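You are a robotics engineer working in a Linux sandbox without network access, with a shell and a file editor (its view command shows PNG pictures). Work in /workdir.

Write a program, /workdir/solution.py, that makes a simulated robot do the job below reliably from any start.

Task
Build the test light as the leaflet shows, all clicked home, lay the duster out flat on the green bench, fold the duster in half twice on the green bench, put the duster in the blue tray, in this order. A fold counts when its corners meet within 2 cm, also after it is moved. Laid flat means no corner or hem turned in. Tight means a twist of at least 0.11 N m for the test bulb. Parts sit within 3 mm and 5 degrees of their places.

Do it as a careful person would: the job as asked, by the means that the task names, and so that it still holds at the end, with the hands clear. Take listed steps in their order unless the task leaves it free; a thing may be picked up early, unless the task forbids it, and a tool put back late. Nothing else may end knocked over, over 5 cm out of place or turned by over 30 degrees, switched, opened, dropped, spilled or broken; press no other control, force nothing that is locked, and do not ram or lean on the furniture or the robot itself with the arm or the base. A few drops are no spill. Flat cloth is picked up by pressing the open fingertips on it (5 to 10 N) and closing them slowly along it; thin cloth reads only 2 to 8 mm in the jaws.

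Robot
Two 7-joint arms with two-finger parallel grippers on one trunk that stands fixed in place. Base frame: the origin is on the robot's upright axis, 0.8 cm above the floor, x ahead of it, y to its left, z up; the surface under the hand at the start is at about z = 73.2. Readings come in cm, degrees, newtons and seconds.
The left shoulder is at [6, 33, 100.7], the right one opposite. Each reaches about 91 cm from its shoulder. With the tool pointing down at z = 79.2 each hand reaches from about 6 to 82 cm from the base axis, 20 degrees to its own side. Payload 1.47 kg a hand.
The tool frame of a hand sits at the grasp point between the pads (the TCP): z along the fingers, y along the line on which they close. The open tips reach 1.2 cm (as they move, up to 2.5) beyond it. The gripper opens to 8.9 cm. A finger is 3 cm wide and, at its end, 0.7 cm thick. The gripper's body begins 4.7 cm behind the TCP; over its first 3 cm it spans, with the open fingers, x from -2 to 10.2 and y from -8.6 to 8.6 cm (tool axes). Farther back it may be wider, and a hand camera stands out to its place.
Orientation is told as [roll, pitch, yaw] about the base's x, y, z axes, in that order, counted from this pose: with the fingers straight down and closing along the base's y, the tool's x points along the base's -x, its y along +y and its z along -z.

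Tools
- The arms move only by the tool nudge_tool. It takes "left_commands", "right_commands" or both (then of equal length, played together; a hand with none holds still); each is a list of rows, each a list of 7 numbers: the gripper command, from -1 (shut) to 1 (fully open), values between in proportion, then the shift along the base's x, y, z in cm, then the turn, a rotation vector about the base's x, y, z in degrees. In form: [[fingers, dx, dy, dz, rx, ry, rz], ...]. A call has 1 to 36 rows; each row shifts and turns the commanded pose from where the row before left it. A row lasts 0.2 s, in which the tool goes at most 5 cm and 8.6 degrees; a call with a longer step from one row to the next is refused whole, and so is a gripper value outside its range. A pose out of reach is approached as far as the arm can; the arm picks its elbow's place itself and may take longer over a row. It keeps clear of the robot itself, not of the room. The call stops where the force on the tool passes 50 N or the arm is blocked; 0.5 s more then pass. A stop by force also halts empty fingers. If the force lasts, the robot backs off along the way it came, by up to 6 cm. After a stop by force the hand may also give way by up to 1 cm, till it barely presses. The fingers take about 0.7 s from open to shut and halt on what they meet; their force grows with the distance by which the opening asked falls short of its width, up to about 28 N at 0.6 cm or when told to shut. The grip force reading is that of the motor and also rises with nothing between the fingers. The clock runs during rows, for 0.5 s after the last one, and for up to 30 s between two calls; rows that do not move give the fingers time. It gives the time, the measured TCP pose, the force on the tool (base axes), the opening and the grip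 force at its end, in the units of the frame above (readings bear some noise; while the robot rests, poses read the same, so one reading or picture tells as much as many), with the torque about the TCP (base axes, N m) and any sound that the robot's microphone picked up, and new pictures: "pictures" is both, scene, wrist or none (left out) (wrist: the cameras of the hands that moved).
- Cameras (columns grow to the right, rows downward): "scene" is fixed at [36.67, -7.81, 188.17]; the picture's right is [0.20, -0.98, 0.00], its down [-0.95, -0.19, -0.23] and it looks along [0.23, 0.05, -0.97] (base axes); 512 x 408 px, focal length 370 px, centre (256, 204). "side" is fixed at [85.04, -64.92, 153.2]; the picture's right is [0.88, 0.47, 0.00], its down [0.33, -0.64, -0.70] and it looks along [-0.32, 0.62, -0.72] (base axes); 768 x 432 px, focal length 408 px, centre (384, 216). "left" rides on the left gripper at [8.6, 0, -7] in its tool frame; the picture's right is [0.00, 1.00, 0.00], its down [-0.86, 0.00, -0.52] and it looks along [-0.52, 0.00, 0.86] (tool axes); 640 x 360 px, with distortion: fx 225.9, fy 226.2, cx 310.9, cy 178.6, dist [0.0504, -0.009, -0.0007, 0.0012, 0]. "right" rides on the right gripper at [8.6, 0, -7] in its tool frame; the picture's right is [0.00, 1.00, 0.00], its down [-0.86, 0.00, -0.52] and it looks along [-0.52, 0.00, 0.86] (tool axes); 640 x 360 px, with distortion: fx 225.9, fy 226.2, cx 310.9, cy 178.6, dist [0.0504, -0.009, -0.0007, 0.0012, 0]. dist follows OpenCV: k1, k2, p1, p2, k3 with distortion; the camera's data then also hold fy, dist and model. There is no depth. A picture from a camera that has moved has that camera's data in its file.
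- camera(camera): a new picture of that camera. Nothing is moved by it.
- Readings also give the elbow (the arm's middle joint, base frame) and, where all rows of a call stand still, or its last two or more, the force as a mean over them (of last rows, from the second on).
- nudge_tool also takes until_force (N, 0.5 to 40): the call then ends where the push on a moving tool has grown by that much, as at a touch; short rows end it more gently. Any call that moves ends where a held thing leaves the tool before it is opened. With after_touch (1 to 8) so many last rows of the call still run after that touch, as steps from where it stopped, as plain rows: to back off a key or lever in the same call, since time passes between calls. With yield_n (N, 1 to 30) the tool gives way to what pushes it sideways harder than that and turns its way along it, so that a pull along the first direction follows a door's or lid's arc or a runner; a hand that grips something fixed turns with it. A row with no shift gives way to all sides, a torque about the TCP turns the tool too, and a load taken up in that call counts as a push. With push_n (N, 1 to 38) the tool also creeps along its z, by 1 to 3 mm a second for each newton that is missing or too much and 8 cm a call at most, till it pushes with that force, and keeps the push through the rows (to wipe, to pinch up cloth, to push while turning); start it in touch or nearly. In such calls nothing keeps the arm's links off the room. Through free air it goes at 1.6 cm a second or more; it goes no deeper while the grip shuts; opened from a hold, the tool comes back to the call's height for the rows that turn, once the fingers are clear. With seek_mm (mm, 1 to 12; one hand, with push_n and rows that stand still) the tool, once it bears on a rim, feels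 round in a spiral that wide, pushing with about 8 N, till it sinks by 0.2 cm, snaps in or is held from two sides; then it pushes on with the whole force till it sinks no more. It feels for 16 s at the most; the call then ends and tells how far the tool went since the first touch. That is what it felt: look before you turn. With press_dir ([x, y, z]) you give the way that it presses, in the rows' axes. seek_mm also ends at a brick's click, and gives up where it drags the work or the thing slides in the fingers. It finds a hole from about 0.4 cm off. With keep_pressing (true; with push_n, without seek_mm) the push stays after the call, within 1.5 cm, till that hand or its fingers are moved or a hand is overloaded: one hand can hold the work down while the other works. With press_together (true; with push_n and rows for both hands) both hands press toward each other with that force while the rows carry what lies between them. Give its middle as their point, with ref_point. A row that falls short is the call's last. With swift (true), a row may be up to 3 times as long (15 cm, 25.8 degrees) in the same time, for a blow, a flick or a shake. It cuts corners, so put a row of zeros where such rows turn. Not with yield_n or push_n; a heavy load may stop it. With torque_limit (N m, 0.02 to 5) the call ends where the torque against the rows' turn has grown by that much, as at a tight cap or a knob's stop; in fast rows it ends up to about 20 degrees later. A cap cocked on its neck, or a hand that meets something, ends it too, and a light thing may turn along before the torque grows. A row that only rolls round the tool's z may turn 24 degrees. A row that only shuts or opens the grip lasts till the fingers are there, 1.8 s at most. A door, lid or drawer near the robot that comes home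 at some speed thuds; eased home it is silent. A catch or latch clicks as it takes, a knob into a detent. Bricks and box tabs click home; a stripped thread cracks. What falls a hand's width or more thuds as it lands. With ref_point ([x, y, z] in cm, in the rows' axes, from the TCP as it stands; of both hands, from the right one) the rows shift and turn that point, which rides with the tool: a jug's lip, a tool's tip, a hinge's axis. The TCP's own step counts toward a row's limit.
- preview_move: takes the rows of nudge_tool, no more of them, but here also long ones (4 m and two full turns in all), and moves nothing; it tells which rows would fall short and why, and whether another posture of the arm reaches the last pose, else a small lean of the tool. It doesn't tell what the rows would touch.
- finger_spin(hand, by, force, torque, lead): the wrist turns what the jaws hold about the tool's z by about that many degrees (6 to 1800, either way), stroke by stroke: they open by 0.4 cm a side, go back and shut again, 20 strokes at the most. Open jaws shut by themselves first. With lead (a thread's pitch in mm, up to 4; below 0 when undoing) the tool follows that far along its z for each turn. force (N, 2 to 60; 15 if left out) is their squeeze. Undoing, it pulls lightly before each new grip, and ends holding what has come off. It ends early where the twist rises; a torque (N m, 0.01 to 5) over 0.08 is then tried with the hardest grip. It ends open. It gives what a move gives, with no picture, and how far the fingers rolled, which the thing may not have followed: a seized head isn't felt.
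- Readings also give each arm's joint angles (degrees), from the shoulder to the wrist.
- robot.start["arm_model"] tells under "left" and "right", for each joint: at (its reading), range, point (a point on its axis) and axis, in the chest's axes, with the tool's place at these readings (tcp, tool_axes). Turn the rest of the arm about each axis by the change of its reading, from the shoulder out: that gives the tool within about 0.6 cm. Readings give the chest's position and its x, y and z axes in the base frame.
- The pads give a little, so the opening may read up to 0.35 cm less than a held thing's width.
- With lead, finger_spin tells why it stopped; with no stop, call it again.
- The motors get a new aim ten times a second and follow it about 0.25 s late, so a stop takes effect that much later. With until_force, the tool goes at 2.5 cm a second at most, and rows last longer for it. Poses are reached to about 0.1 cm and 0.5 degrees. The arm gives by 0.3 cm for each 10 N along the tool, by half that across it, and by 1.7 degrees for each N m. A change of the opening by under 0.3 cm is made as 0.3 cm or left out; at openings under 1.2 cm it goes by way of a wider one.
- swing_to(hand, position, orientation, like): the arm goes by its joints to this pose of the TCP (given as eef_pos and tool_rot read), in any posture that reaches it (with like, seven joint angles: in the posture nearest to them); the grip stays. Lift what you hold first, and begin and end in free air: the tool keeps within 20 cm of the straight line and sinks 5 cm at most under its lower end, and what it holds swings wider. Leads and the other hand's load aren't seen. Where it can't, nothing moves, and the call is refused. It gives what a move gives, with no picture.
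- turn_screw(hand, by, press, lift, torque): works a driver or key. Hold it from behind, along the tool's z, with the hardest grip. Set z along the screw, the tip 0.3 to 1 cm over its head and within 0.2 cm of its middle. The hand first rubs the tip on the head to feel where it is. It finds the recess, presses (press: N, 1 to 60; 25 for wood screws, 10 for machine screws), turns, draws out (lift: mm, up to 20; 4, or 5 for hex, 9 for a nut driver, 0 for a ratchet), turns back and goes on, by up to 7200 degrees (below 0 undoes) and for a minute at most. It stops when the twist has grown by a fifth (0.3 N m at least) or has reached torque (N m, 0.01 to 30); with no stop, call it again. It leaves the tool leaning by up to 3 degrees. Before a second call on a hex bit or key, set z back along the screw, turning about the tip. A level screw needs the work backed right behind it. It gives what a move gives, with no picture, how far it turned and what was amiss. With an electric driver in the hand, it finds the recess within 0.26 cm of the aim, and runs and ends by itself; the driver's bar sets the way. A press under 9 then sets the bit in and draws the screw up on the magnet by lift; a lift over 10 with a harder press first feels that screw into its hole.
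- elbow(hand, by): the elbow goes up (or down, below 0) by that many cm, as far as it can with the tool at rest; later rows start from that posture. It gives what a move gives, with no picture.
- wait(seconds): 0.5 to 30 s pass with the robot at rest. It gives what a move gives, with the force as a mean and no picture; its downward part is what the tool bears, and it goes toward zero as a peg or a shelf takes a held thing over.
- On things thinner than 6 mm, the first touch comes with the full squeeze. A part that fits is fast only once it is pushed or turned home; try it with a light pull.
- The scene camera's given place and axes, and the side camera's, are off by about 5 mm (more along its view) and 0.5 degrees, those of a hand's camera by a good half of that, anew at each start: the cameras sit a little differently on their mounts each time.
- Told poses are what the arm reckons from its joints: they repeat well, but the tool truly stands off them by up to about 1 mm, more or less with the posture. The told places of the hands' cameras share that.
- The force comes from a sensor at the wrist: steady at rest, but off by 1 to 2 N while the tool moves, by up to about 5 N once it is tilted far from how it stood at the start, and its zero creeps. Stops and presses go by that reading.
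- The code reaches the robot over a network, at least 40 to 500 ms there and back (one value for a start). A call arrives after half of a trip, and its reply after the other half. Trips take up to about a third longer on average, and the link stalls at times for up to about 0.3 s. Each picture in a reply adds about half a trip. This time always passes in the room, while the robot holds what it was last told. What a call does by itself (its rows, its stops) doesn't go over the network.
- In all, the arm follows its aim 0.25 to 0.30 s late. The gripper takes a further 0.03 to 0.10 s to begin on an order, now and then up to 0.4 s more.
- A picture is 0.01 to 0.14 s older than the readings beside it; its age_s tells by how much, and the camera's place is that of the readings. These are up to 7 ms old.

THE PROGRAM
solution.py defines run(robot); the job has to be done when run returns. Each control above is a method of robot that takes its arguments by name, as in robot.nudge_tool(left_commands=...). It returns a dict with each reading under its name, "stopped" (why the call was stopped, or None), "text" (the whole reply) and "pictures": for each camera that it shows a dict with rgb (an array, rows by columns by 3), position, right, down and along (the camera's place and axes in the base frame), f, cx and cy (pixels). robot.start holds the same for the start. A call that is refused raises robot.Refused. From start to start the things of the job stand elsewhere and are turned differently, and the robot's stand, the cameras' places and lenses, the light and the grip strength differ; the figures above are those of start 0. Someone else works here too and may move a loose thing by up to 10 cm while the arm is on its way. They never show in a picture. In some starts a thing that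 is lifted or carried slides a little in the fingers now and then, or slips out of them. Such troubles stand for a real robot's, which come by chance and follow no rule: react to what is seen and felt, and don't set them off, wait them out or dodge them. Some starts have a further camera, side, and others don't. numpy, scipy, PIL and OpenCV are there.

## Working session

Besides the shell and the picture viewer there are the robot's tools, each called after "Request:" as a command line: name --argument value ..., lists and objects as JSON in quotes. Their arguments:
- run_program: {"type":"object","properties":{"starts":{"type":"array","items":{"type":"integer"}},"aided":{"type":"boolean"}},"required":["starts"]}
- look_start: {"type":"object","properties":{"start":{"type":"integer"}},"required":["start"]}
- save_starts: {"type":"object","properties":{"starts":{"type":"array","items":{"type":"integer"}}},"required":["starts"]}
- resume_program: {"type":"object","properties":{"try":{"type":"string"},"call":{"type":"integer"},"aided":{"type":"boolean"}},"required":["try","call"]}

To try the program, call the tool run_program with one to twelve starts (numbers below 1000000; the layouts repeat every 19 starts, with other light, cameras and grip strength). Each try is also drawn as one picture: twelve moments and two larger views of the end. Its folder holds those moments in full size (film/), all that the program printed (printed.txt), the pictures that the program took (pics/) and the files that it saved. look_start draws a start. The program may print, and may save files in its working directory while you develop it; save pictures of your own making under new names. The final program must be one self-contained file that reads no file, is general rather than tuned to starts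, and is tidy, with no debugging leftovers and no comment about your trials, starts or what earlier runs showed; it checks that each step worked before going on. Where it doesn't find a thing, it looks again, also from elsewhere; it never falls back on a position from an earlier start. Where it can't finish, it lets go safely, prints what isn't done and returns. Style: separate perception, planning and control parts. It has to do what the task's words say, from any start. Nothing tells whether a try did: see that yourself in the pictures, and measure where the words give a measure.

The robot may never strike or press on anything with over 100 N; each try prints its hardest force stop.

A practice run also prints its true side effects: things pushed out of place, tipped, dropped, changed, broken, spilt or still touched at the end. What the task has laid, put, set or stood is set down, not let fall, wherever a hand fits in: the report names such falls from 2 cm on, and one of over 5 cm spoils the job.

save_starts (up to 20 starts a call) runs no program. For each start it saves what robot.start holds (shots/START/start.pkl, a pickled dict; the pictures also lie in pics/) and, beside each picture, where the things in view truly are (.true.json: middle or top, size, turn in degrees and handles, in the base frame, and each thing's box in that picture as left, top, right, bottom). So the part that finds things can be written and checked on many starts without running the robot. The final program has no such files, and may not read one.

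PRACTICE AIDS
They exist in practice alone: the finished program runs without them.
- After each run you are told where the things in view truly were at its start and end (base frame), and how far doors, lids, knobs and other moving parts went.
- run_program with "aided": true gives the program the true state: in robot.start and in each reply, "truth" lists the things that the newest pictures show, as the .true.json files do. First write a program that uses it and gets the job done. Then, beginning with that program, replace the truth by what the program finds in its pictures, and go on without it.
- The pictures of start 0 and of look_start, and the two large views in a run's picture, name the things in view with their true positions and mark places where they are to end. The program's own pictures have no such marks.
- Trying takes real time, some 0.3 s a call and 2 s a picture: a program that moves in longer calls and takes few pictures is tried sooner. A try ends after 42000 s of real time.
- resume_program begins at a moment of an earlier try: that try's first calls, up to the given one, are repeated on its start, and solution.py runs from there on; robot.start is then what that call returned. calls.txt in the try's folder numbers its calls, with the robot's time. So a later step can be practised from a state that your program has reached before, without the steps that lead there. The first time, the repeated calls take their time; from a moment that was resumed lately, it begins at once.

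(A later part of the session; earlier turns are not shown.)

Request:
resume_program --try "063_start0" --call 213 --aided true

```text
start 0: the program ran to its end; ended at 377 s after 36 calls; force stops 0; side effects: none; picture: runs/065_start0/film.png
truly, at the start (base frame, cm): skirt ring middle [49.9, 7.2, 74.1], turned -20.0 degrees; bulb holder middle [47.7, -13.7, 75.2], turned -111.0 degrees; test bulb middle [46.7, -5.9, 75.1], turned -150.0 degrees; switch module middle [41.1, -17.2, 74.4], turned -87.0 degrees; fuse bridge middle [73.8, -14.7, 73.9], turned 166.0 degrees; pilot neon middle [56.5, 2.7, 73.9], turned -66.0 degrees; probe terminal middle [74.8, -7.2, 73.9], turned -104.0 degrees; duster middle [63.7, 20.2, 75.1], its own corners [[54.6, 23.7, 73.3], [59.8, 17.1, 73.3], [67.5, 6.4, 74.4], [69.7, 28.3, 73.3]], 32% lying open; green bench top [69.8, -27.5, 73.2], turned -94.0 degrees; blue tray top [60.3, 47.0, 73.6], turned -94.0 degrees; solder reel middle [55.4, -38.4, 77.5], turned -94.0 degrees; folded beige shorts middle [52.0, -40.7, 75.6], turned -93.0 degrees; folded beige shorts middle [50.0, -42.1, 74.0], turned -96.0 degrees; red tape middle [48.3, -46.4, 77.4], turned -94.0 degrees
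truly, at the end (base frame, cm): skirt ring middle [59.1, -2.9, 78.1], turned 2.0 degrees; bulb holder middle [59.1, -2.9, 77.4], turned -78.0 degrees; test bulb middle [59.1, -2.9, 81.2], turned 26.0 degrees; switch module middle [41.1, -17.2, 74.4], turned -87.0 degrees; fuse bridge middle [73.8, -14.7, 73.9], turned 166.0 degrees; pilot neon middle [56.5, 2.7, 73.9], turned -66.0 degrees; probe terminal middle [74.8, -7.2, 73.9], turned -104.0 degrees; duster middle [63.7, 20.2, 75.1], its own corners [[54.6, 23.7, 73.3], [59.8, 17.1, 73.3], [67.5, 6.4, 74.4], [69.7, 28.3, 73.3]], 32% lying open; green bench top [69.8, -27.5, 73.2], turned -94.0 degrees; blue tray top [60.3, 47.0, 73.6], turned -94.0 degrees; blue tray middle [60.3, 47.0, 74.6], turned -94.0 degrees; leaflet middle [93.1, -8.1, 86.5], turned -97.0 degrees; solder reel middle [55.4, -38.4, 77.5], turned -94.0 degrees; folded beige shorts middle [52.0, -40.7, 75.6], turned -93.0 degrees; folded beige shorts middle [50.0, -42.1, 74.0], turned -96.0 degrees; red tape middle [48.3, -46.4, 77.4], turned -94.0 degrees
```

```bash
cd /workdir && ./last.sh 170
```

```text
  10 down [0.07 5.18 7.32] [-0.19 -0.11  0.9 ] w5.20 T0.01 : the force on the tool changed by as mu H 4.4/-76 rel 110
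  13 grip [0.04 5.16 7.56] [ 0.01 -0.1   0.  ] w4.52 T0.00  H 4.4/-76 rel 110
  15 f10 [0.05 5.18 7.55] [-1.22 -1.1  10.6 ] w4.52 T0.00  H 4.3/-76 rel 110
  19 f18 [0.07 5.19 7.5 ] [ 0.34 -0.58 18.1 ] w4.52 T0.01  H 4.3/-76 rel 110
  23 f24 [0.05 5.23 7.29] [-1.4  -1.41 25.2 ] w4.49 T-0.01  H 4.3/-78 rel 110
  25 f28 [0.02 5.19 7.28] [ 0.4   0.03 26.4 ] w4.49 T0.00  H 4.3/-78 rel 110
  28 f32 [-0.02  5.16  7.24] [ 0.15 -0.59 30.2 ] w4.49 T-0.01  H 4.3/-78 rel 110
  29    #20 heard: snap
  32 f36 [0.06 5.18 7.17] [ 1.74  0.84 36.4 ] w4.49 T-0.01  H 4.2/-78 rel 110
  34 turn [0.05 5.17 7.17] [ 1.19  0.19 36.7 ] w4.49 T0.25  H 4.2/-78 rel 107
  36 turn [0.04 5.18 7.17] [-0.25 -0.62 37.5 ] w4.49 T0.34  H 4.2/-78 rel 105
  44 open [0.12 5.18 7.31] [ 0.01 -0.1   0.  ] w5.95 T0.00  H 4.2/-78 rel 104
249 376.7 s camera
```

```bash
cd /workdir && grep -A7 "#185 heard" runs/063_start16/log.txt | cut -c1-100; cat > dev/t3.py <<'E'
def run(robot):
  try:
    LIMIT[0]=400
    c=load_state(robot,'/workdir/runs/063_start%d/ring.state'%start_id()); b=Builder(c); h=b.hand; h.asked=6
    def rep(t,x=''):
        c.link.call('camera',camera='scene'); h.view(); H,B=TRUTH['bulb holder'],TRUTH['test bulb']
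        log(t,h.pose[:3,3],h.force,'w%.2f T%.2f'%(h.opening,h.twist),x[30:70],'H %.1f/%d rel %d'%(apply(inverse(h.frame),H['centre'])[2],H['yaw'],wrap(B['yaw']-H['yaw'])))
    c.other(h).view()
    globe=np.array([0,5.2,9.7]); st=plan_stroke(c.scene.space([BULB]),h,globe); R=st[len(st)//2]
    h.move(globe_grip(globe,R)); h.rest()
    h.move(tips_at([0,5.2,4.6],R,4.6),opening=5.2,step=.2,until_force=3)
    h.nudge(UP*.2); rep('grip',h.fingers(0,0,0)); n=len(c.link.sounds)
    for f in (18,24,30,36,41):
        h.bear(f); rep('f%d'%f)
        if len(c.link.sounds)>n: break
    b.release_bulb(); c.other(h).view(); rep('open')
    b.wring(globe,R); c.other(h).view(); rep('end')
  except Exception as e: log('EXC',traceback.format_exc()[-300:])
E
./build.sh dev/trace.py dev/t3.py
```

```text
 399    #185 heard: pop
 417  wring #197 0.11
 433  feel #208 0.02
 452   bear #218 41 [-1.28  0.69 39.7 ] [-0.01  5.21 14.2 ]
 473   bear #230 16 [-1.58  1.17 14.5 ] [ 0.01  5.17 10.57]
 498  wring #246 0.11
 514  feel #257 0.02
 534   bear #267 41 [-1.23  0.48 39.7 ] [-0.01  5.18 14.21]
```

Request:
resume_program --try "063_start16" --call 197 --aided true

```text
start 16: the program ran to its end; ended at 414 s after 68 calls; force stops 0; side effects: none; picture: runs/066_start16/film.png
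truly, at the start (base frame, cm): skirt ring middle [36.4, 0.4, 75.1], turned -64.0 degrees; bulb holder middle [54.6, 24.3, 76.2], turned 142.0 degrees; test bulb middle [41.4, 13.3, 76.1], turned 180.0 degrees; switch module middle [35.3, 30.5, 75.4], turned 71.0 degrees; fuse bridge middle [44.9, 21.2, 74.9], turned 59.0 degrees; pilot neon middle [65.0, 25.9, 74.9], turned 72.0 degrees; probe terminal middle [67.9, 19.6, 74.9], turned -24.0 degrees; duster middle [48.5, 39.1, 75.8], its own corners [[38.8, 40.5, 74.3], [46.3, 34.9, 74.3], [50.8, 37.5, 77.3], [50.8, 50.3, 74.5]], 29% lying open; green bench top [67.2, -4.9, 74.2], turned -78.0 degrees; blue tray top [36.8, 63.7, 74.6], turned -78.0 degrees; solder reel middle [56.6, -19.5, 78.6], turned -78.0 degrees; folded beige shorts middle [54.0, -22.7, 76.6], turned -76.0 degrees; folded beige shorts middle [52.5, -24.5, 75.0], turned -79.0 degrees; red tape middle [52.1, -29.2, 78.4], turned -78.0 degrees; blue tray middle [36.8, 63.7, 75.6], turned -78.0 degrees
truly, at the end (base frame, cm): skirt ring middle [49.9, 15.7, 79.1], turned -13.0 degrees; bulb holder middle [49.9, 15.6, 78.4], turned -167.0 degrees; test bulb middle [49.9, 15.6, 82.2], turned 166.0 degrees; switch module middle [35.3, 30.5, 75.4], turned 71.0 degrees; fuse bridge middle [44.9, 21.2, 74.9], turned 59.0 degrees; pilot neon middle [65.0, 25.9, 74.9], turned 72.0 degrees; probe terminal middle [67.9, 19.6, 74.9], turned -24.0 degrees; duster middle [48.5, 39.1, 75.8], its own corners [[38.8, 40.5, 74.3], [46.3, 34.9, 74.3], [50.8, 37.5, 77.3], [50.8, 50.3, 74.5]], 29% lying open; green bench top [67.2, -4.9, 74.2], turned -78.0 degrees; blue tray top [36.8, 63.7, 74.6], turned -78.0 degrees; red tape middle [52.1, -29.2, 78.4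], turned -78.0 degrees; folded beige shorts middle [54.0, -22.7, 76.6], turned -76.0 degrees; folded beige shorts middle [52.5, -24.5, 75.0], turned -79.0 degrees; solder reel middle [56.6, -19.5, 78.6], turned -78.0 degrees; leaflet middle [80.5, 25.6, 87.5], turned -78.0 degrees; dish middle [76.0, -21.4, 75.3], turned -78.0 degrees
```

```bash
cd /workdir && ./last.sh 170
```

```text
 299 grip [0.05 5.2  7.35] [ 0.24  0.15 -0.1 ] w4.59 T-0.01  H 4.1/-144 rel -27
 304 f18 [0.03 5.22 7.35] [-1.22  1.91 17.6 ] w4.59 T-0.04  H 4.1/-144 rel -27
 312 f24 [-0.01  5.24  7.12] [ 1.14  0.05 23.1 ] w4.59 T-0.04  H 4.1/-144 rel -26
 317 f30 [-0.    5.25  7.1 ] [-1.35  0.4  29.8 ] w4.59 T-0.04  H 4.1/-144 rel -26
 321 f36 [-0.01  5.24  7.09] [-0.59  0.13 35.7 ] w4.59 T-0.03  H 4.1/-144 rel -26
 326 f41 [-0.01  5.24  7.08] [ 0.91 -0.51 39.5 ] w4.59 T-0.03  H 4.1/-144 rel -26
 336 open [-0.11  5.26  7.12] [0.03 0.61 3.5 ] w5.98 T0.00  H 4.1/-144 rel -26
 361  wring #61 0.11
 363 end [ 0.07  5.16 10.55] [ 0.43  0.11 -0.1 ] w5.98 T0.00  H 4.1/-167 rel -27
265 414.0 s camera
```

```bash
cd /workdir && grep -n "heard\|STATE" runs/063_start3/log.txt | head -12 | cut -c1-60 | tr '\n' ';'; echo; grep "bear.* 41 " runs/063_start3/log.txt | head -40 | cut -d']' -f1 | awk '{printf "%s ",$NF}'; echo; n=$(grep -n "wring.* 0.66" runs/063_start3/log.txt | cut -d: -f1); sed -n "$((n-6)),$((n+14))p" runs/063_start3/log.txt | cut -c1-100;  grep "feel" runs/063_start3/log.txt | head -60 | awk '{printf "%s ",$NF}'; echo;  grep "wring" runs/063_start3/log.txt | head -59 | awk '{printf "%s ",$NF}'
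```

```text
10: 121    #74 heard: snap;13: 123 STATE holder #76 t110;20: 168 STATE ring #106 t152;27: 253    #148 heard: pop;155:1812    #1097 heard: snap;157:1832    #1110 heard: pop;1329:14689    #9916 heard: snap;1333:14714 STATE bulb #9935 t12986;1342:14806    #9978 heard: snap;1344:14808 STATE switch #9980 t13079;
23.9 2.4 2.5 3. 2.6 3.4 3. 1.9 1.3 2.9 1.6 1.9 2.7 1.6 2.9 3. 2.7 2.8 3.5 3.3 3.1 1.2 2.4 3.2 3.2 2.8 1.4 0. 3.2 1.3 3.2 3.1 1.8 3.8 3.3 3.4 2.8 2.9 3. 3.1 
1801    # 1090 nudge_tool STOPPED stopped in row 3 (right hand): the arm was blocked (hand on someth
1811    # 1096 nudge_tool STOPPED stopped in row 3 (right hand): the arm was blocked (hand on someth
1811   bear #1096 41 [-0.29 -0.14  3.1 ] [ 0.08  5.26 14.31]
1812    #1097 heard: snap
1825   bear #1105 16 [-0.97 -0.32 15.2 ] [-0.18  5.13 10.64]
1832    #1110 heard: pop
1833  wring #1111 0.66
1842   bear #1116 16 [-1.31  0.04 15.8 ] [ 0.05  5.07 10.5 ]
1863  feel #1129 -0.00
1874    # 1135 nudge_tool STOPPED stopped in row 3 (right hand): the arm was blocked (hand on someth
1887    # 1141 nudge_tool STOPPED stopped in row 3 (right hand): the arm was blocked (hand on someth
1887   bear #1141 41 [0.07 0.21 1.2 ] [ 0.8   5.73 14.19]
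1900   bear #1149 16 [-1.16 -1.16 16.2 ] [-0.08  5.15 10.62]
1921  wring #1163 0.01
1939  feel #1174 -0.01
1952    # 1180 nudge_tool STOPPED stopped in row 3 (right hand): the arm was blocked (hand on someth
1963    # 1186 nudge_tool STOPPED stopped in row 3 (right hand): the arm was blocked (hand on someth
1963   bear #1186 41 [0.94 0.52 2.4 ] [ 0.87  5.54 14.17]
1975   bear #1194 16 [-0.37 -0.25 15.9 ] [-0.09  5.21 10.62]
1996  wring #1208 -0.01
2011  feel #1219 0.01
0.10 0.03 0.01 0.01 0.01 0.01 0.01 -0.00 0.01 0.02 0.02 0.01 -0.00 -0.00 -0.02 0.01 0.01 0.01 0.02 0.01 0.03 -0.00 -0.01 0.01 0.01 0.01 -0.00 -0.01 0.01 -0.01 0.01 -0.01 0.02 -0.01 -0.01 -0.01 0.01 -0.01 0.01 0.02 -0.00 0.03 -0.00 0.02 -0.00 -0.00 -0.02 -0.01 0.01 -0.00 -0.00 -0.01 -0.01 -0.00 -0.00 0.02 0.01 -0.01 0.01 -0.00 
0.13 0.13 0.10 0.11 0.10 0.13 0.00 0.00 0.08 0.00 0.01 0.13 0.00 0.09 0.08 0.13 0.11 0.10 0.10 0.66 0.01 -0.01 0.13 0.11 0.13 -0.01 0.00 0.11 -0.01 0.12 0.14 0.00 0.11 0.11 0.11 0.11 0.10 0.12 0.10 -0.01 0.11 0.12 0.12 0.00 -0.01 0.13 0.13 0.14 0.00 -0.01 0.13 0.11 0.00 0.00 0.12 0.12 0.05 0.11 0.14 
```

```bash
cd /workdir && cat > /tmp/q.py <<'E'
import re,numpy as np
for s in (0,1,2,3,4,8,16,17):
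    rows=[]; on=False; cur=None
    for l in open(f'runs/063_start{s}/log.txt'):
        if 'STATE ring' in l: on=True
        if 'STATE bulb' in l: break
        if not on: continue
        if ' feel' in l: cur=dict(f=float(l.split()[-1]),F=np.nan,z=np.nan,w=np.nan,s=0); rows.append(cur)
        elif cur is None: continue
        elif 'heard: snap' in l: cur['s']=1
        elif re.search(r'bear #\d+ 41',l): v=[float(x) for x in re.findall(r'-?\d+\.\d*',l)]; cur['F'],cur['z']=v[2],v[5]
        elif ' wring' in l: cur['w']=float(l.split()[-1])
    def st(R): return '%d feel %.2f±%.2f z40 %.2f±%.2f'%(len(R),np.median([r['f'] for r in R] or [9]),np.std([r['f'] for r in R] or [0]),np.median([r['z'] for r in R if r['F']>36] or [0]),np.std([r['z'] for r in R if r['F']>36] or [0]))
    print(s,'w:',st([r for r in rows if r['w']<.05]),'| W:',st([r for r in rows if .05<r['w']<.2]),'| snap:',[r['f'] for r in rows if r['s']],'last',rows[-1]['f'])
E
python /tmp/q.py;  cut -c1-130 runs/032*/log.txt | head -24
```

```text
0 w: 35 feel 0.09±0.01 z40 14.26±0.02 | W: 0 feel 9.00±0.00 z40 0.00±0.00 | snap: [0.08] last 0.1
1 w: 1 feel 0.03±0.00 z40 0.00±0.00 | W: 15 feel 0.03±0.01 z40 14.20±0.01 | snap: [0.02] last -0.1
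2 w: 324 feel 0.05±0.01 z40 14.22±0.01 | W: 0 feel 9.00±0.00 z40 0.00±0.00 | snap: [0.03] last -0.1
3 w: 68 feel 0.00±0.01 z40 0.00±0.00 | W: 135 feel 0.00±0.01 z40 0.00±0.00 | snap: [0.03, 0.03] last -0.12
4 w: 408 feel 0.03±0.01 z40 14.20±0.02 | W: 55 feel 0.03±0.01 z40 14.26±0.03 | snap: [] last 0.02
8 w: 106 feel -0.02±0.01 z40 14.15±0.02 | W: 3 feel -0.01±0.01 z40 14.20±0.03 | snap: [-0.01] last -0.15
16 w: 32 feel 0.01±0.01 z40 14.18±0.01 | W: 3 feel 0.02±0.00 z40 14.19±0.00 | snap: [0.04] last -0.11
17 w: 0 feel 9.00±0.00 z40 0.00±0.00 | W: 0 feel 9.00±0.00 z40 0.00±0.00 | snap: [] last -0.09
 275 start t158 0.93 [[-16.6, 43.0, 1.3], [-16.0, 16.8, 0.5], [10.5, 16.5, 0.2], [8.2, 41.7, 0.7]]
 302 pinch left 0.0 [-0.01  0.04  2.59]
 330 pinch right 0.0 [0.21 0.14 2.57]
 335 right hand out of reach, approached as far as the arm can: row 11 (row 11: the arm is stretched; short by 1.1 cm and 0.0 degr
 335 23.205342966654708 [ 0.3 -0.5  0. ] [-0.1  0.   0. ]
 336 right hand out of reach, approached as far as the arm can: row 1 (row 1: the arm is stretched; short by 2.4 cm and 0.0 degree
 336 25 [ 0.1 -0.1 -0.1] [ 0.  -0.1  0.2]
 337 right hand out of reach, approached as far as the arm can: row 1 (row 1: the arm is stretched; short by 2.4 cm and 0.0 degree
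 337 26 [ 0.1 -0.4  0. ] [-0.3  0.3  0.1]
 338 hang 0.0 [[-16.7, 42.8, 0.3], [-16.2, 16.6, 0.4], [10.4, 16.2, 0.2], [8.1, 41.6, 0.8]]
 340 right hand out of reach, approached as far as the arm can: row 1 (row 1: the arm is stretched; short by 1.9 cm and 0.0 degree
 341 laid 0.0 [[-16.7, 42.8, 0.3], [-16.2, 16.6, 0.4], [10.4, 16.2, 0.2], [8.1, 41.6, 0.8]]
 345 open 2.99 [[-16.7, 42.8, 0.3], [-16.2, 16.6, 0.4], [10.4, 16.2, 0.2], [8.1, 41.6, 0.8]]
 352    # 21 nudge_tool STOPPED stopped in row 17 (left hand): the arm was blocked (forearm on something outside); the commanded p
```

```bash
cd /workdir && cat > dev/t3.py <<'E'
def run(robot):
  try:
    LIMIT[0]=500
    c=load_state(robot,'/workdir/runs/063_start%d/ring.state'%start_id()); b=Builder(c); h=b.hand; h.asked=6; S=c.link.sounds; S.append('pop')
    def rep(t,x=''):
        c.other(h).view(); H,B=TRUTH['bulb holder'],TRUTH['test bulb']
        log(t,'z%.2f'%h.pose[2,3],h.force.round(),'w%.2f'%h.opening,x[30:70],'H %.1f/%d rel %d'%(apply(inverse(h.frame),H['centre'])[2],H['yaw'],wrap(B['yaw']-H['yaw'])))
    globe=np.array([0,5.2,9.7]); st=plan_stroke(c.scene.space([BULB]),h,globe); R=st[len(st)//2]
    for k in range(4):
        if k and not b.catch_is_sprung():
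            b.grip_bulb(globe,R,0); h.bear(-30,until=b.catch_is_sprung); rep('pulled'); b.release_bulb()
        b.grip_bulb(globe,R,0); z=h.pose[2,3]
        if k or start_id():
            for i in range(6):
                h.nudge(UP*.1)
                if h.pose[2,3]-z>.2: break
        rep('lifted'); h.bear(41,until=lambda:not b.catch_is_sprung()); rep('pushed'); b.release_bulb()
        b.wring(globe,R); rep('wrung')
  except Exception as e: log('EXC',traceback.format_exc()[-300:])
E
./build.sh dev/trace.py dev/t3.py
```

```text
(no output)
```

Request:
resume_program --try "063_start0" --call 213 --aided true

```text
start 0: the program ran to its end; ended at 528 s after 181 calls; force stops 0; side effects: none; picture: runs/067_start0/film.png
truly, at the start (base frame, cm): skirt ring middle [49.9, 7.2, 74.1], turned -20.0 degrees; bulb holder middle [47.7, -13.7, 75.2], turned -111.0 degrees; test bulb middle [46.7, -5.9, 75.1], turned -150.0 degrees; switch module middle [41.1, -17.2, 74.4], turned -87.0 degrees; fuse bridge middle [73.8, -14.7, 73.9], turned 166.0 degrees; pilot neon middle [56.5, 2.7, 73.9], turned -66.0 degrees; probe terminal middle [74.8, -7.2, 73.9], turned -104.0 degrees; duster middle [63.7, 20.2, 75.1], its own corners [[54.6, 23.7, 73.3], [59.8, 17.1, 73.3], [67.5, 6.4, 74.4], [69.7, 28.3, 73.3]], 32% lying open; green bench top [69.8, -27.5, 73.2], turned -94.0 degrees; blue tray top [60.3, 47.0, 73.6], turned -94.0 degrees; solder reel middle [55.4, -38.4, 77.5], turned -94.0 degrees; folded beige shorts middle [52.0, -40.7, 75.6], turned -93.0 degrees; folded beige shorts middle [50.0, -42.1, 74.0], turned -96.0 degrees; red tape middle [48.3, -46.4, 77.4], turned -94.0 degrees
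truly, at the end (base frame, cm): skirt ring middle [59.1, -2.8, 78.1], turned -59.0 degrees; bulb holder middle [59.1, -2.9, 77.4], turned -149.0 degrees; test bulb middle [59.1, -2.9, 81.2], turned -57.0 degrees; switch module middle [41.1, -17.2, 74.4], turned -87.0 degrees; fuse bridge middle [73.8, -14.7, 73.9], turned 166.0 degrees; pilot neon middle [56.5, 2.7, 73.9], turned -66.0 degrees; probe terminal middle [74.8, -7.2, 73.9], turned -104.0 degrees; duster middle [63.7, 20.2, 75.1], its own corners [[54.6, 23.7, 73.3], [59.8, 17.1, 73.3], [67.5, 6.4, 74.4], [69.7, 28.3, 73.3]], 32% lying open; green bench top [69.8, -27.5, 73.2], turned -94.0 degrees; blue tray top [60.3, 47.0, 73.6], turned -94.0 degrees; blue tray middle [60.3, 47.0, 74.6], turned -94.0 degrees; leaflet middle [93.1, -8.1, 86.5], turned -97.0 degrees; solder reel middle [55.4, -38.4, 77.5], turned -94.0 degrees; folded beige shorts middle [52.0, -40.7, 75.6], turned -93.0 degrees; folded beige shorts middle [50.0, -42.1, 74.0], turned -96.0 degrees
```

```bash
cd /workdir && ./last.sh 110
```

```text
   6 lifted z10.62 [-0.  0.  0.] w4.45  H 4.4/-76 rel 110
  22    #15 heard: snap
  23 pushed z8.25 [ 2.  2. 25.] w4.68  H 4.2/-73 rel 109
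  47    #35 heard: pop
  55  wring #42 0.09
  56 wrung z10.72 [0. 0. 0.] w6.01  H 4.4/-82 rel 95
  63 lifted z10.85 [-0. -0. -1.] w4.45  H 4.6/-82 rel 95
  77    #60 heard: snap
  78 pushed z8.24 [ 4.  3. 21.] w4.64  H 4.2/-79 rel 96
  90    #70 heard: pop
 108    #83 heard: snap
 108  wring #83 0.11
 109 wrung z10.60 [ 0.  0. -0.] w6.04  H 4.2/-102 rel 95
 114    #88 heard: pop
 114 pulled z12.16 [ 0. -0. -1.] w4.45  H 5.8/-102 rel 95
 122 lifted z10.96 [ 0.  0. -1.] w4.45  H 4.7/-106 rel 95
 139    #109 heard: snap
 140 pushed z8.25 [ 5.  2. 23.] w4.72  H 4.2/-106 rel 95
 153    #121 heard: pop
 166  wring #133 0.15
 166 wrung z10.59 [0. 0. 0.] w6.01  H 4.4/-126 rel 92
 173 lifted z10.91 [-0. -0. -1.] w4.45  H 4.6/-126 rel 92
 189    #152 heard: snap
 189 pushed z8.27 [ 3.  2. 25.] w4.76  H 4.2/-126 rel 92
 202    #163 heard: pop
 215    #176 heard: snap
 215  wring #176 0.10
 216 wrung z10.53 [-0. -0.  0.] w6.01  H 4.2/-149 rel 92
394 528.1 s camera
```

Request:
resume_program --try "063_start16" --call 197 --aided true

```text
start 16: the program ran to its end; ended at 562 s after 193 calls; force stops 0; side effects: none; picture: runs/068_start16/film.png
truly, at the start (base frame, cm): skirt ring middle [36.4, 0.4, 75.1], turned -64.0 degrees; bulb holder middle [54.6, 24.3, 76.2], turned 142.0 degrees; test bulb middle [41.4, 13.3, 76.1], turned 180.0 degrees; switch module middle [35.3, 30.5, 75.4], turned 71.0 degrees; fuse bridge middle [44.9, 21.2, 74.9], turned 59.0 degrees; pilot neon middle [65.0, 25.9, 74.9], turned 72.0 degrees; probe terminal middle [67.9, 19.6, 74.9], turned -24.0 degrees; duster middle [48.5, 39.1, 75.8], its own corners [[38.8, 40.5, 74.3], [46.3, 34.9, 74.3], [50.8, 37.5, 77.3], [50.8, 50.3, 74.5]], 29% lying open; green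 bench top [67.2, -4.9, 74.2], turned -78.0 degrees; blue tray top [36.8, 63.7, 74.6], turned -78.0 degrees; solder reel middle [56.6, -19.5, 78.6], turned -78.0 degrees; folded beige shorts middle [54.0, -22.7, 76.6], turned -76.0 degrees; folded beige shorts middle [52.5, -24.5, 75.0], turned -79.0 degrees; red tape middle [52.1, -29.2, 78.4], turned -78.0 degrees; blue tray middle [36.8, 63.7, 75.6], turned -78.0 degrees
truly, at the end (base frame, cm): skirt ring middle [49.9, 15.7, 79.1], turned -82.0 degrees; bulb holder middle [49.9, 15.6, 78.4], turned 123.0 degrees; test bulb middle [49.9, 15.6, 82.2], turned 96.0 degrees; switch module middle [35.3, 30.5, 75.4], turned 71.0 degrees; fuse bridge middle [44.9, 21.2, 74.9], turned 59.0 degrees; pilot neon middle [65.0, 25.9, 74.9], turned 72.0 degrees; probe terminal middle [67.9, 19.6, 74.9], turned -24.0 degrees; duster middle [48.5, 39.1, 75.8], its own corners [[38.8, 40.5, 74.3], [46.3, 34.9, 74.3], [50.8, 37.5, 77.3], [50.8, 50.3, 74.5]], 29% lying open; green bench top [67.2, -4.9, 74.2], turned -78.0 degrees; blue tray top [36.8, 63.7, 74.6], turned -78.0 degrees; red tape middle [52.1, -29.2, 78.4], turned -78.0 degrees; folded beige shorts middle [54.0, -22.7, 76.6], turned -76.0 degrees; folded beige shorts middle [52.5, -24.5, 75.0], turned -79.0 degrees; solder reel middle [56.6, -19.5, 78.6], turned -78.0 degrees; leaflet middle [80.5, 25.6, 87.5], turned -78.0 degrees; dish middle [76.0, -21.4, 75.3], turned -78.0 degrees
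```

```bash
cd /workdir && ./last.sh 110
```

```text
  10 lifted z10.91 [ 0. -0. -1.] w4.49  H 4.4/-144 rel -26
  27 pushed z9.97 [ 1. -0. 32.] w4.45  H 4.1/-144 rel -26
  60  wring #48 0.09
  60 wrung z10.55 [0. 0. 0.] w5.98  H 4.1/-167 rel -27
  66 lifted z10.77 [ 0. -1. -1.] w4.39  H 4.4/-167 rel -27
  84 pushed z9.88 [ 1. -1. 32.] w4.39  H 4.1/-167 rel -26
 115  wring #95 0.14
 115 wrung z10.51 [0. 0. 0.] w5.95  H 4.3/170 rel -27
 122 lifted z10.67 [ 0.  0. -1.] w4.39  H 4.5/170 rel -27
 141 pushed z9.51 [ 1. -1. 32.] w4.39  H 4.1/170 rel -26
 175  wring #142 0.11
 175 wrung z10.55 [0. 0. 0.] w6.05  H 4.1/147 rel -27
 182 lifted z10.82 [ 0. -0. -1.] w4.45  H 4.4/147 rel -27
 202 pushed z9.93 [ 2. -1. 33.] w4.39  H 4.1/147 rel -27
 235  wring #188 0.10
 235 wrung z10.39 [-0. -0.  0.] w5.98  H 4.1/123 rel -27
390 561.8 s camera
```

```bash
cd /workdir && cat > dev/t3.py <<'E'
def run(robot):
  try:
    LIMIT[0]=500
    c=load_state(robot,'/workdir/runs/063_start%d/ring.state'%start_id()); b=Builder(c); h=b.hand; h.asked=6; S=c.link.sounds; S.append('pop')
    def rep(t,x=''):
        c.other(h).view(); H,B=TRUTH['bulb holder'],TRUTH['test bulb']
        log(t,'z%.2f'%h.pose[2,3],h.force.round(),'w%.2f T%.2f'%(h.opening,h.twist),x[30:70],'H %.1f/%d rel %d'%(apply(inverse(h.frame),H['centre'])[2],H['yaw'],wrap(B['yaw']-H['yaw'])))
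    globe=np.array([0,5.2,9.7]); st=plan_stroke(c.scene.space([BULB]),h,globe); R=st[len(st)//2]; ok=lambda:not b.catch_is_sprung()
    def lift():
        b.grip_bulb(globe,R,0); z=h.pose[2,3]
        for i in range(6):
            h.nudge(UP*.1)
            if h.pose[2,3]-z>.2: break
        h.fingers(6,6); rep('lifted')
    def ringpush():
        h.move(tips_at([0,5.2,6.2],R,4.5)); h.rest(); h.fingers(4.8,0,0); h.bear(41,until=ok); rep('ringpush'); b.release_bulb()
    def wring(push,n=10):
        b.grip_bulb(globe,R,push); T=[]
        for i in range(n): h.nudge(twist=-UP*3); T.append(h.twist)
        log(np.array(T)); b.release_bulb(); rep('wrung')
    exec(open('/workdir/dev/steps.txt').read())
  except Exception as e: log('EXC',traceback.format_exc()[-300:])
E
cat > dev/steps.txt <<'E'
log({k:v for k,v in TRUTH.items() if 0})
ringpush()
if not ok(): lift(); ringpush()
if ok(): wring(3,6)
else:
    wring(26); lift(); b.grip_bulb(globe,R,30); rep('globepush'); b.release_bulb()
    if not ok(): lift(); ringpush()
log(TRUTH['bulb holder'],TRUTH['test bulb'])
E
./build.sh dev/trace.py dev/t3.py
```

```text
(no output)
```

Request:
resume_program --try "063_start16" --call 197 --aided true

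```text
start 16: the program ran to its end; ended at 390 s after 35 calls; force stops 0; side effects: none; picture: runs/069_start16/film.png
truly, at the start (base frame, cm): skirt ring middle [36.4, 0.4, 75.1], turned -64.0 degrees; bulb holder middle [54.6, 24.3, 76.2], turned 142.0 degrees; test bulb middle [41.4, 13.3, 76.1], turned 180.0 degrees; switch module middle [35.3, 30.5, 75.4], turned 71.0 degrees; fuse bridge middle [44.9, 21.2, 74.9], turned 59.0 degrees; pilot neon middle [65.0, 25.9, 74.9], turned 72.0 degrees; probe terminal middle [67.9, 19.6, 74.9], turned -24.0 degrees; duster middle [48.5, 39.1, 75.8], its own corners [[38.8, 40.5, 74.3], [46.3, 34.9, 74.3], [50.8, 37.5, 77.3], [50.8, 50.3, 74.5]], 29% lying open; green bench top [67.2, -4.9, 74.2], turned -78.0 degrees; blue tray top [36.8, 63.7, 74.6], turned -78.0 degrees; solder reel middle [56.6, -19.5, 78.6], turned -78.0 degrees; folded beige shorts middle [54.0, -22.7, 76.6], turned -76.0 degrees; folded beige shorts middle [52.5, -24.5, 75.0], turned -79.0 degrees; red tape middle [52.1, -29.2, 78.4], turned -78.0 degrees; blue tray middle [36.8, 63.7, 75.6], turned -78.0 degrees
truly, at the end (base frame, cm): skirt ring middle [49.9, 15.6, 79.3], turned -5.0 degrees; bulb holder middle [49.9, 15.6, 78.6], turned -159.0 degrees; test bulb middle [49.9, 15.6, 82.3], turned 172.0 degrees; switch module middle [35.3, 30.5, 75.4], turned 71.0 degrees; fuse bridge middle [44.9, 21.2, 74.9], turned 59.0 degrees; pilot neon middle [65.0, 25.9, 74.9], turned 72.0 degrees; probe terminal middle [67.9, 19.6, 74.9], turned -24.0 degrees; duster middle [48.5, 39.1, 75.8], its own corners [[38.8, 40.5, 74.3], [46.3, 34.9, 74.3], [50.8, 37.5, 77.3], [50.8, 50.3, 74.5]], 29% lying open; green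 bench top [67.2, -4.9, 74.2], turned -78.0 degrees; blue tray top [36.8, 63.7, 74.6], turned -78.0 degrees; red tape middle [52.1, -29.2, 78.4], turned -78.0 degrees; folded beige shorts middle [54.0, -22.7, 76.6], turned -76.0 degrees; folded beige shorts middle [52.5, -24.5, 75.0], turned -79.0 degrees; solder reel middle [56.6, -19.5, 78.6], turned -78.0 degrees; leaflet middle [80.5, 25.6, 87.5], turned -78.0 degrees; dish middle [76.0, -21.4, 75.3], turned -78.0 degrees
```

```bash
cd /workdir && ./last.sh 500
```

```text
   3 {}
  19    #10 heard: snap
  20 ringpush z8.12 [-0.  0. 30.] w4.93 T-0.04  H 4.1/-144 rel -26
  39    #23 heard: pop
  44 [0.01 0.03 0.03 0.03 0.03 0.03]
  48 wrung z10.67 [0. 0. 0.] w5.98 T0.00  H 4.3/-159 rel -29
  48 {'name': 'bulb holder', 'centre': [49.9, 15.6, 78.6], 'size': [3.8, 3.8, 4.0], 'yaw': -159.0, 'tilt': 0, 'foot_top_z': [76.6, 80.6]} {'name': 'test bulb', 'centre': [49.9, 15.6, 82.3], 'size': [4.5, 4.5, 7.8], 'yaw': 172.0, 'tilt': 0, 'foot_top_z': [78.4, 86.2]}
232 389.9 s camera
```

```bash
cd /workdir && ls && wc -l src/*.py dev/*.py | tail -50
```

```text
__pycache__
build.sh
dev
fk.sh
last.sh
lg.sh
pics
runs
shots
solution.py
src
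start0
view
   112 src/00_head.py
   163 src/10_models.py
   104 src/20_view.py
    65 src/24_board.py
    89 src/26_parts.py
    71 src/28_bench.py
    62 src/40_arm.py
   130 src/45_space.py
   207 src/50_grasp.py
   216 src/60_hand.py
    87 src/70_cell.py
   272 src/75_build.py
    10 dev/a1.py
    27 dev/base0.py
    24 dev/cal0.py
   167 dev/ch.py
   115 dev/cl0.py
    10 dev/crops.py
    36 dev/e1.py
    28 dev/e2.py
    15 dev/e3.py
    22 dev/e3h.py
    14 dev/e4.py
     7 dev/e5.py
    12 dev/e6.py
     9 dev/e7.py
    22 dev/e8.py
     8 dev/ed.py
    87 dev/fake.py
    56 dev/hooks.py
    27 dev/kin0.py
    19 dev/lay.py
  1634 dev/lib.py
    14 dev/mont.py
    11 dev/pic.py
    20 dev/pv.py
    11 dev/t1.py
    17 dev/t2.py
    22 dev/t3.py
    10 dev/tops.py
    39 dev/trace.py
  4071 total
```

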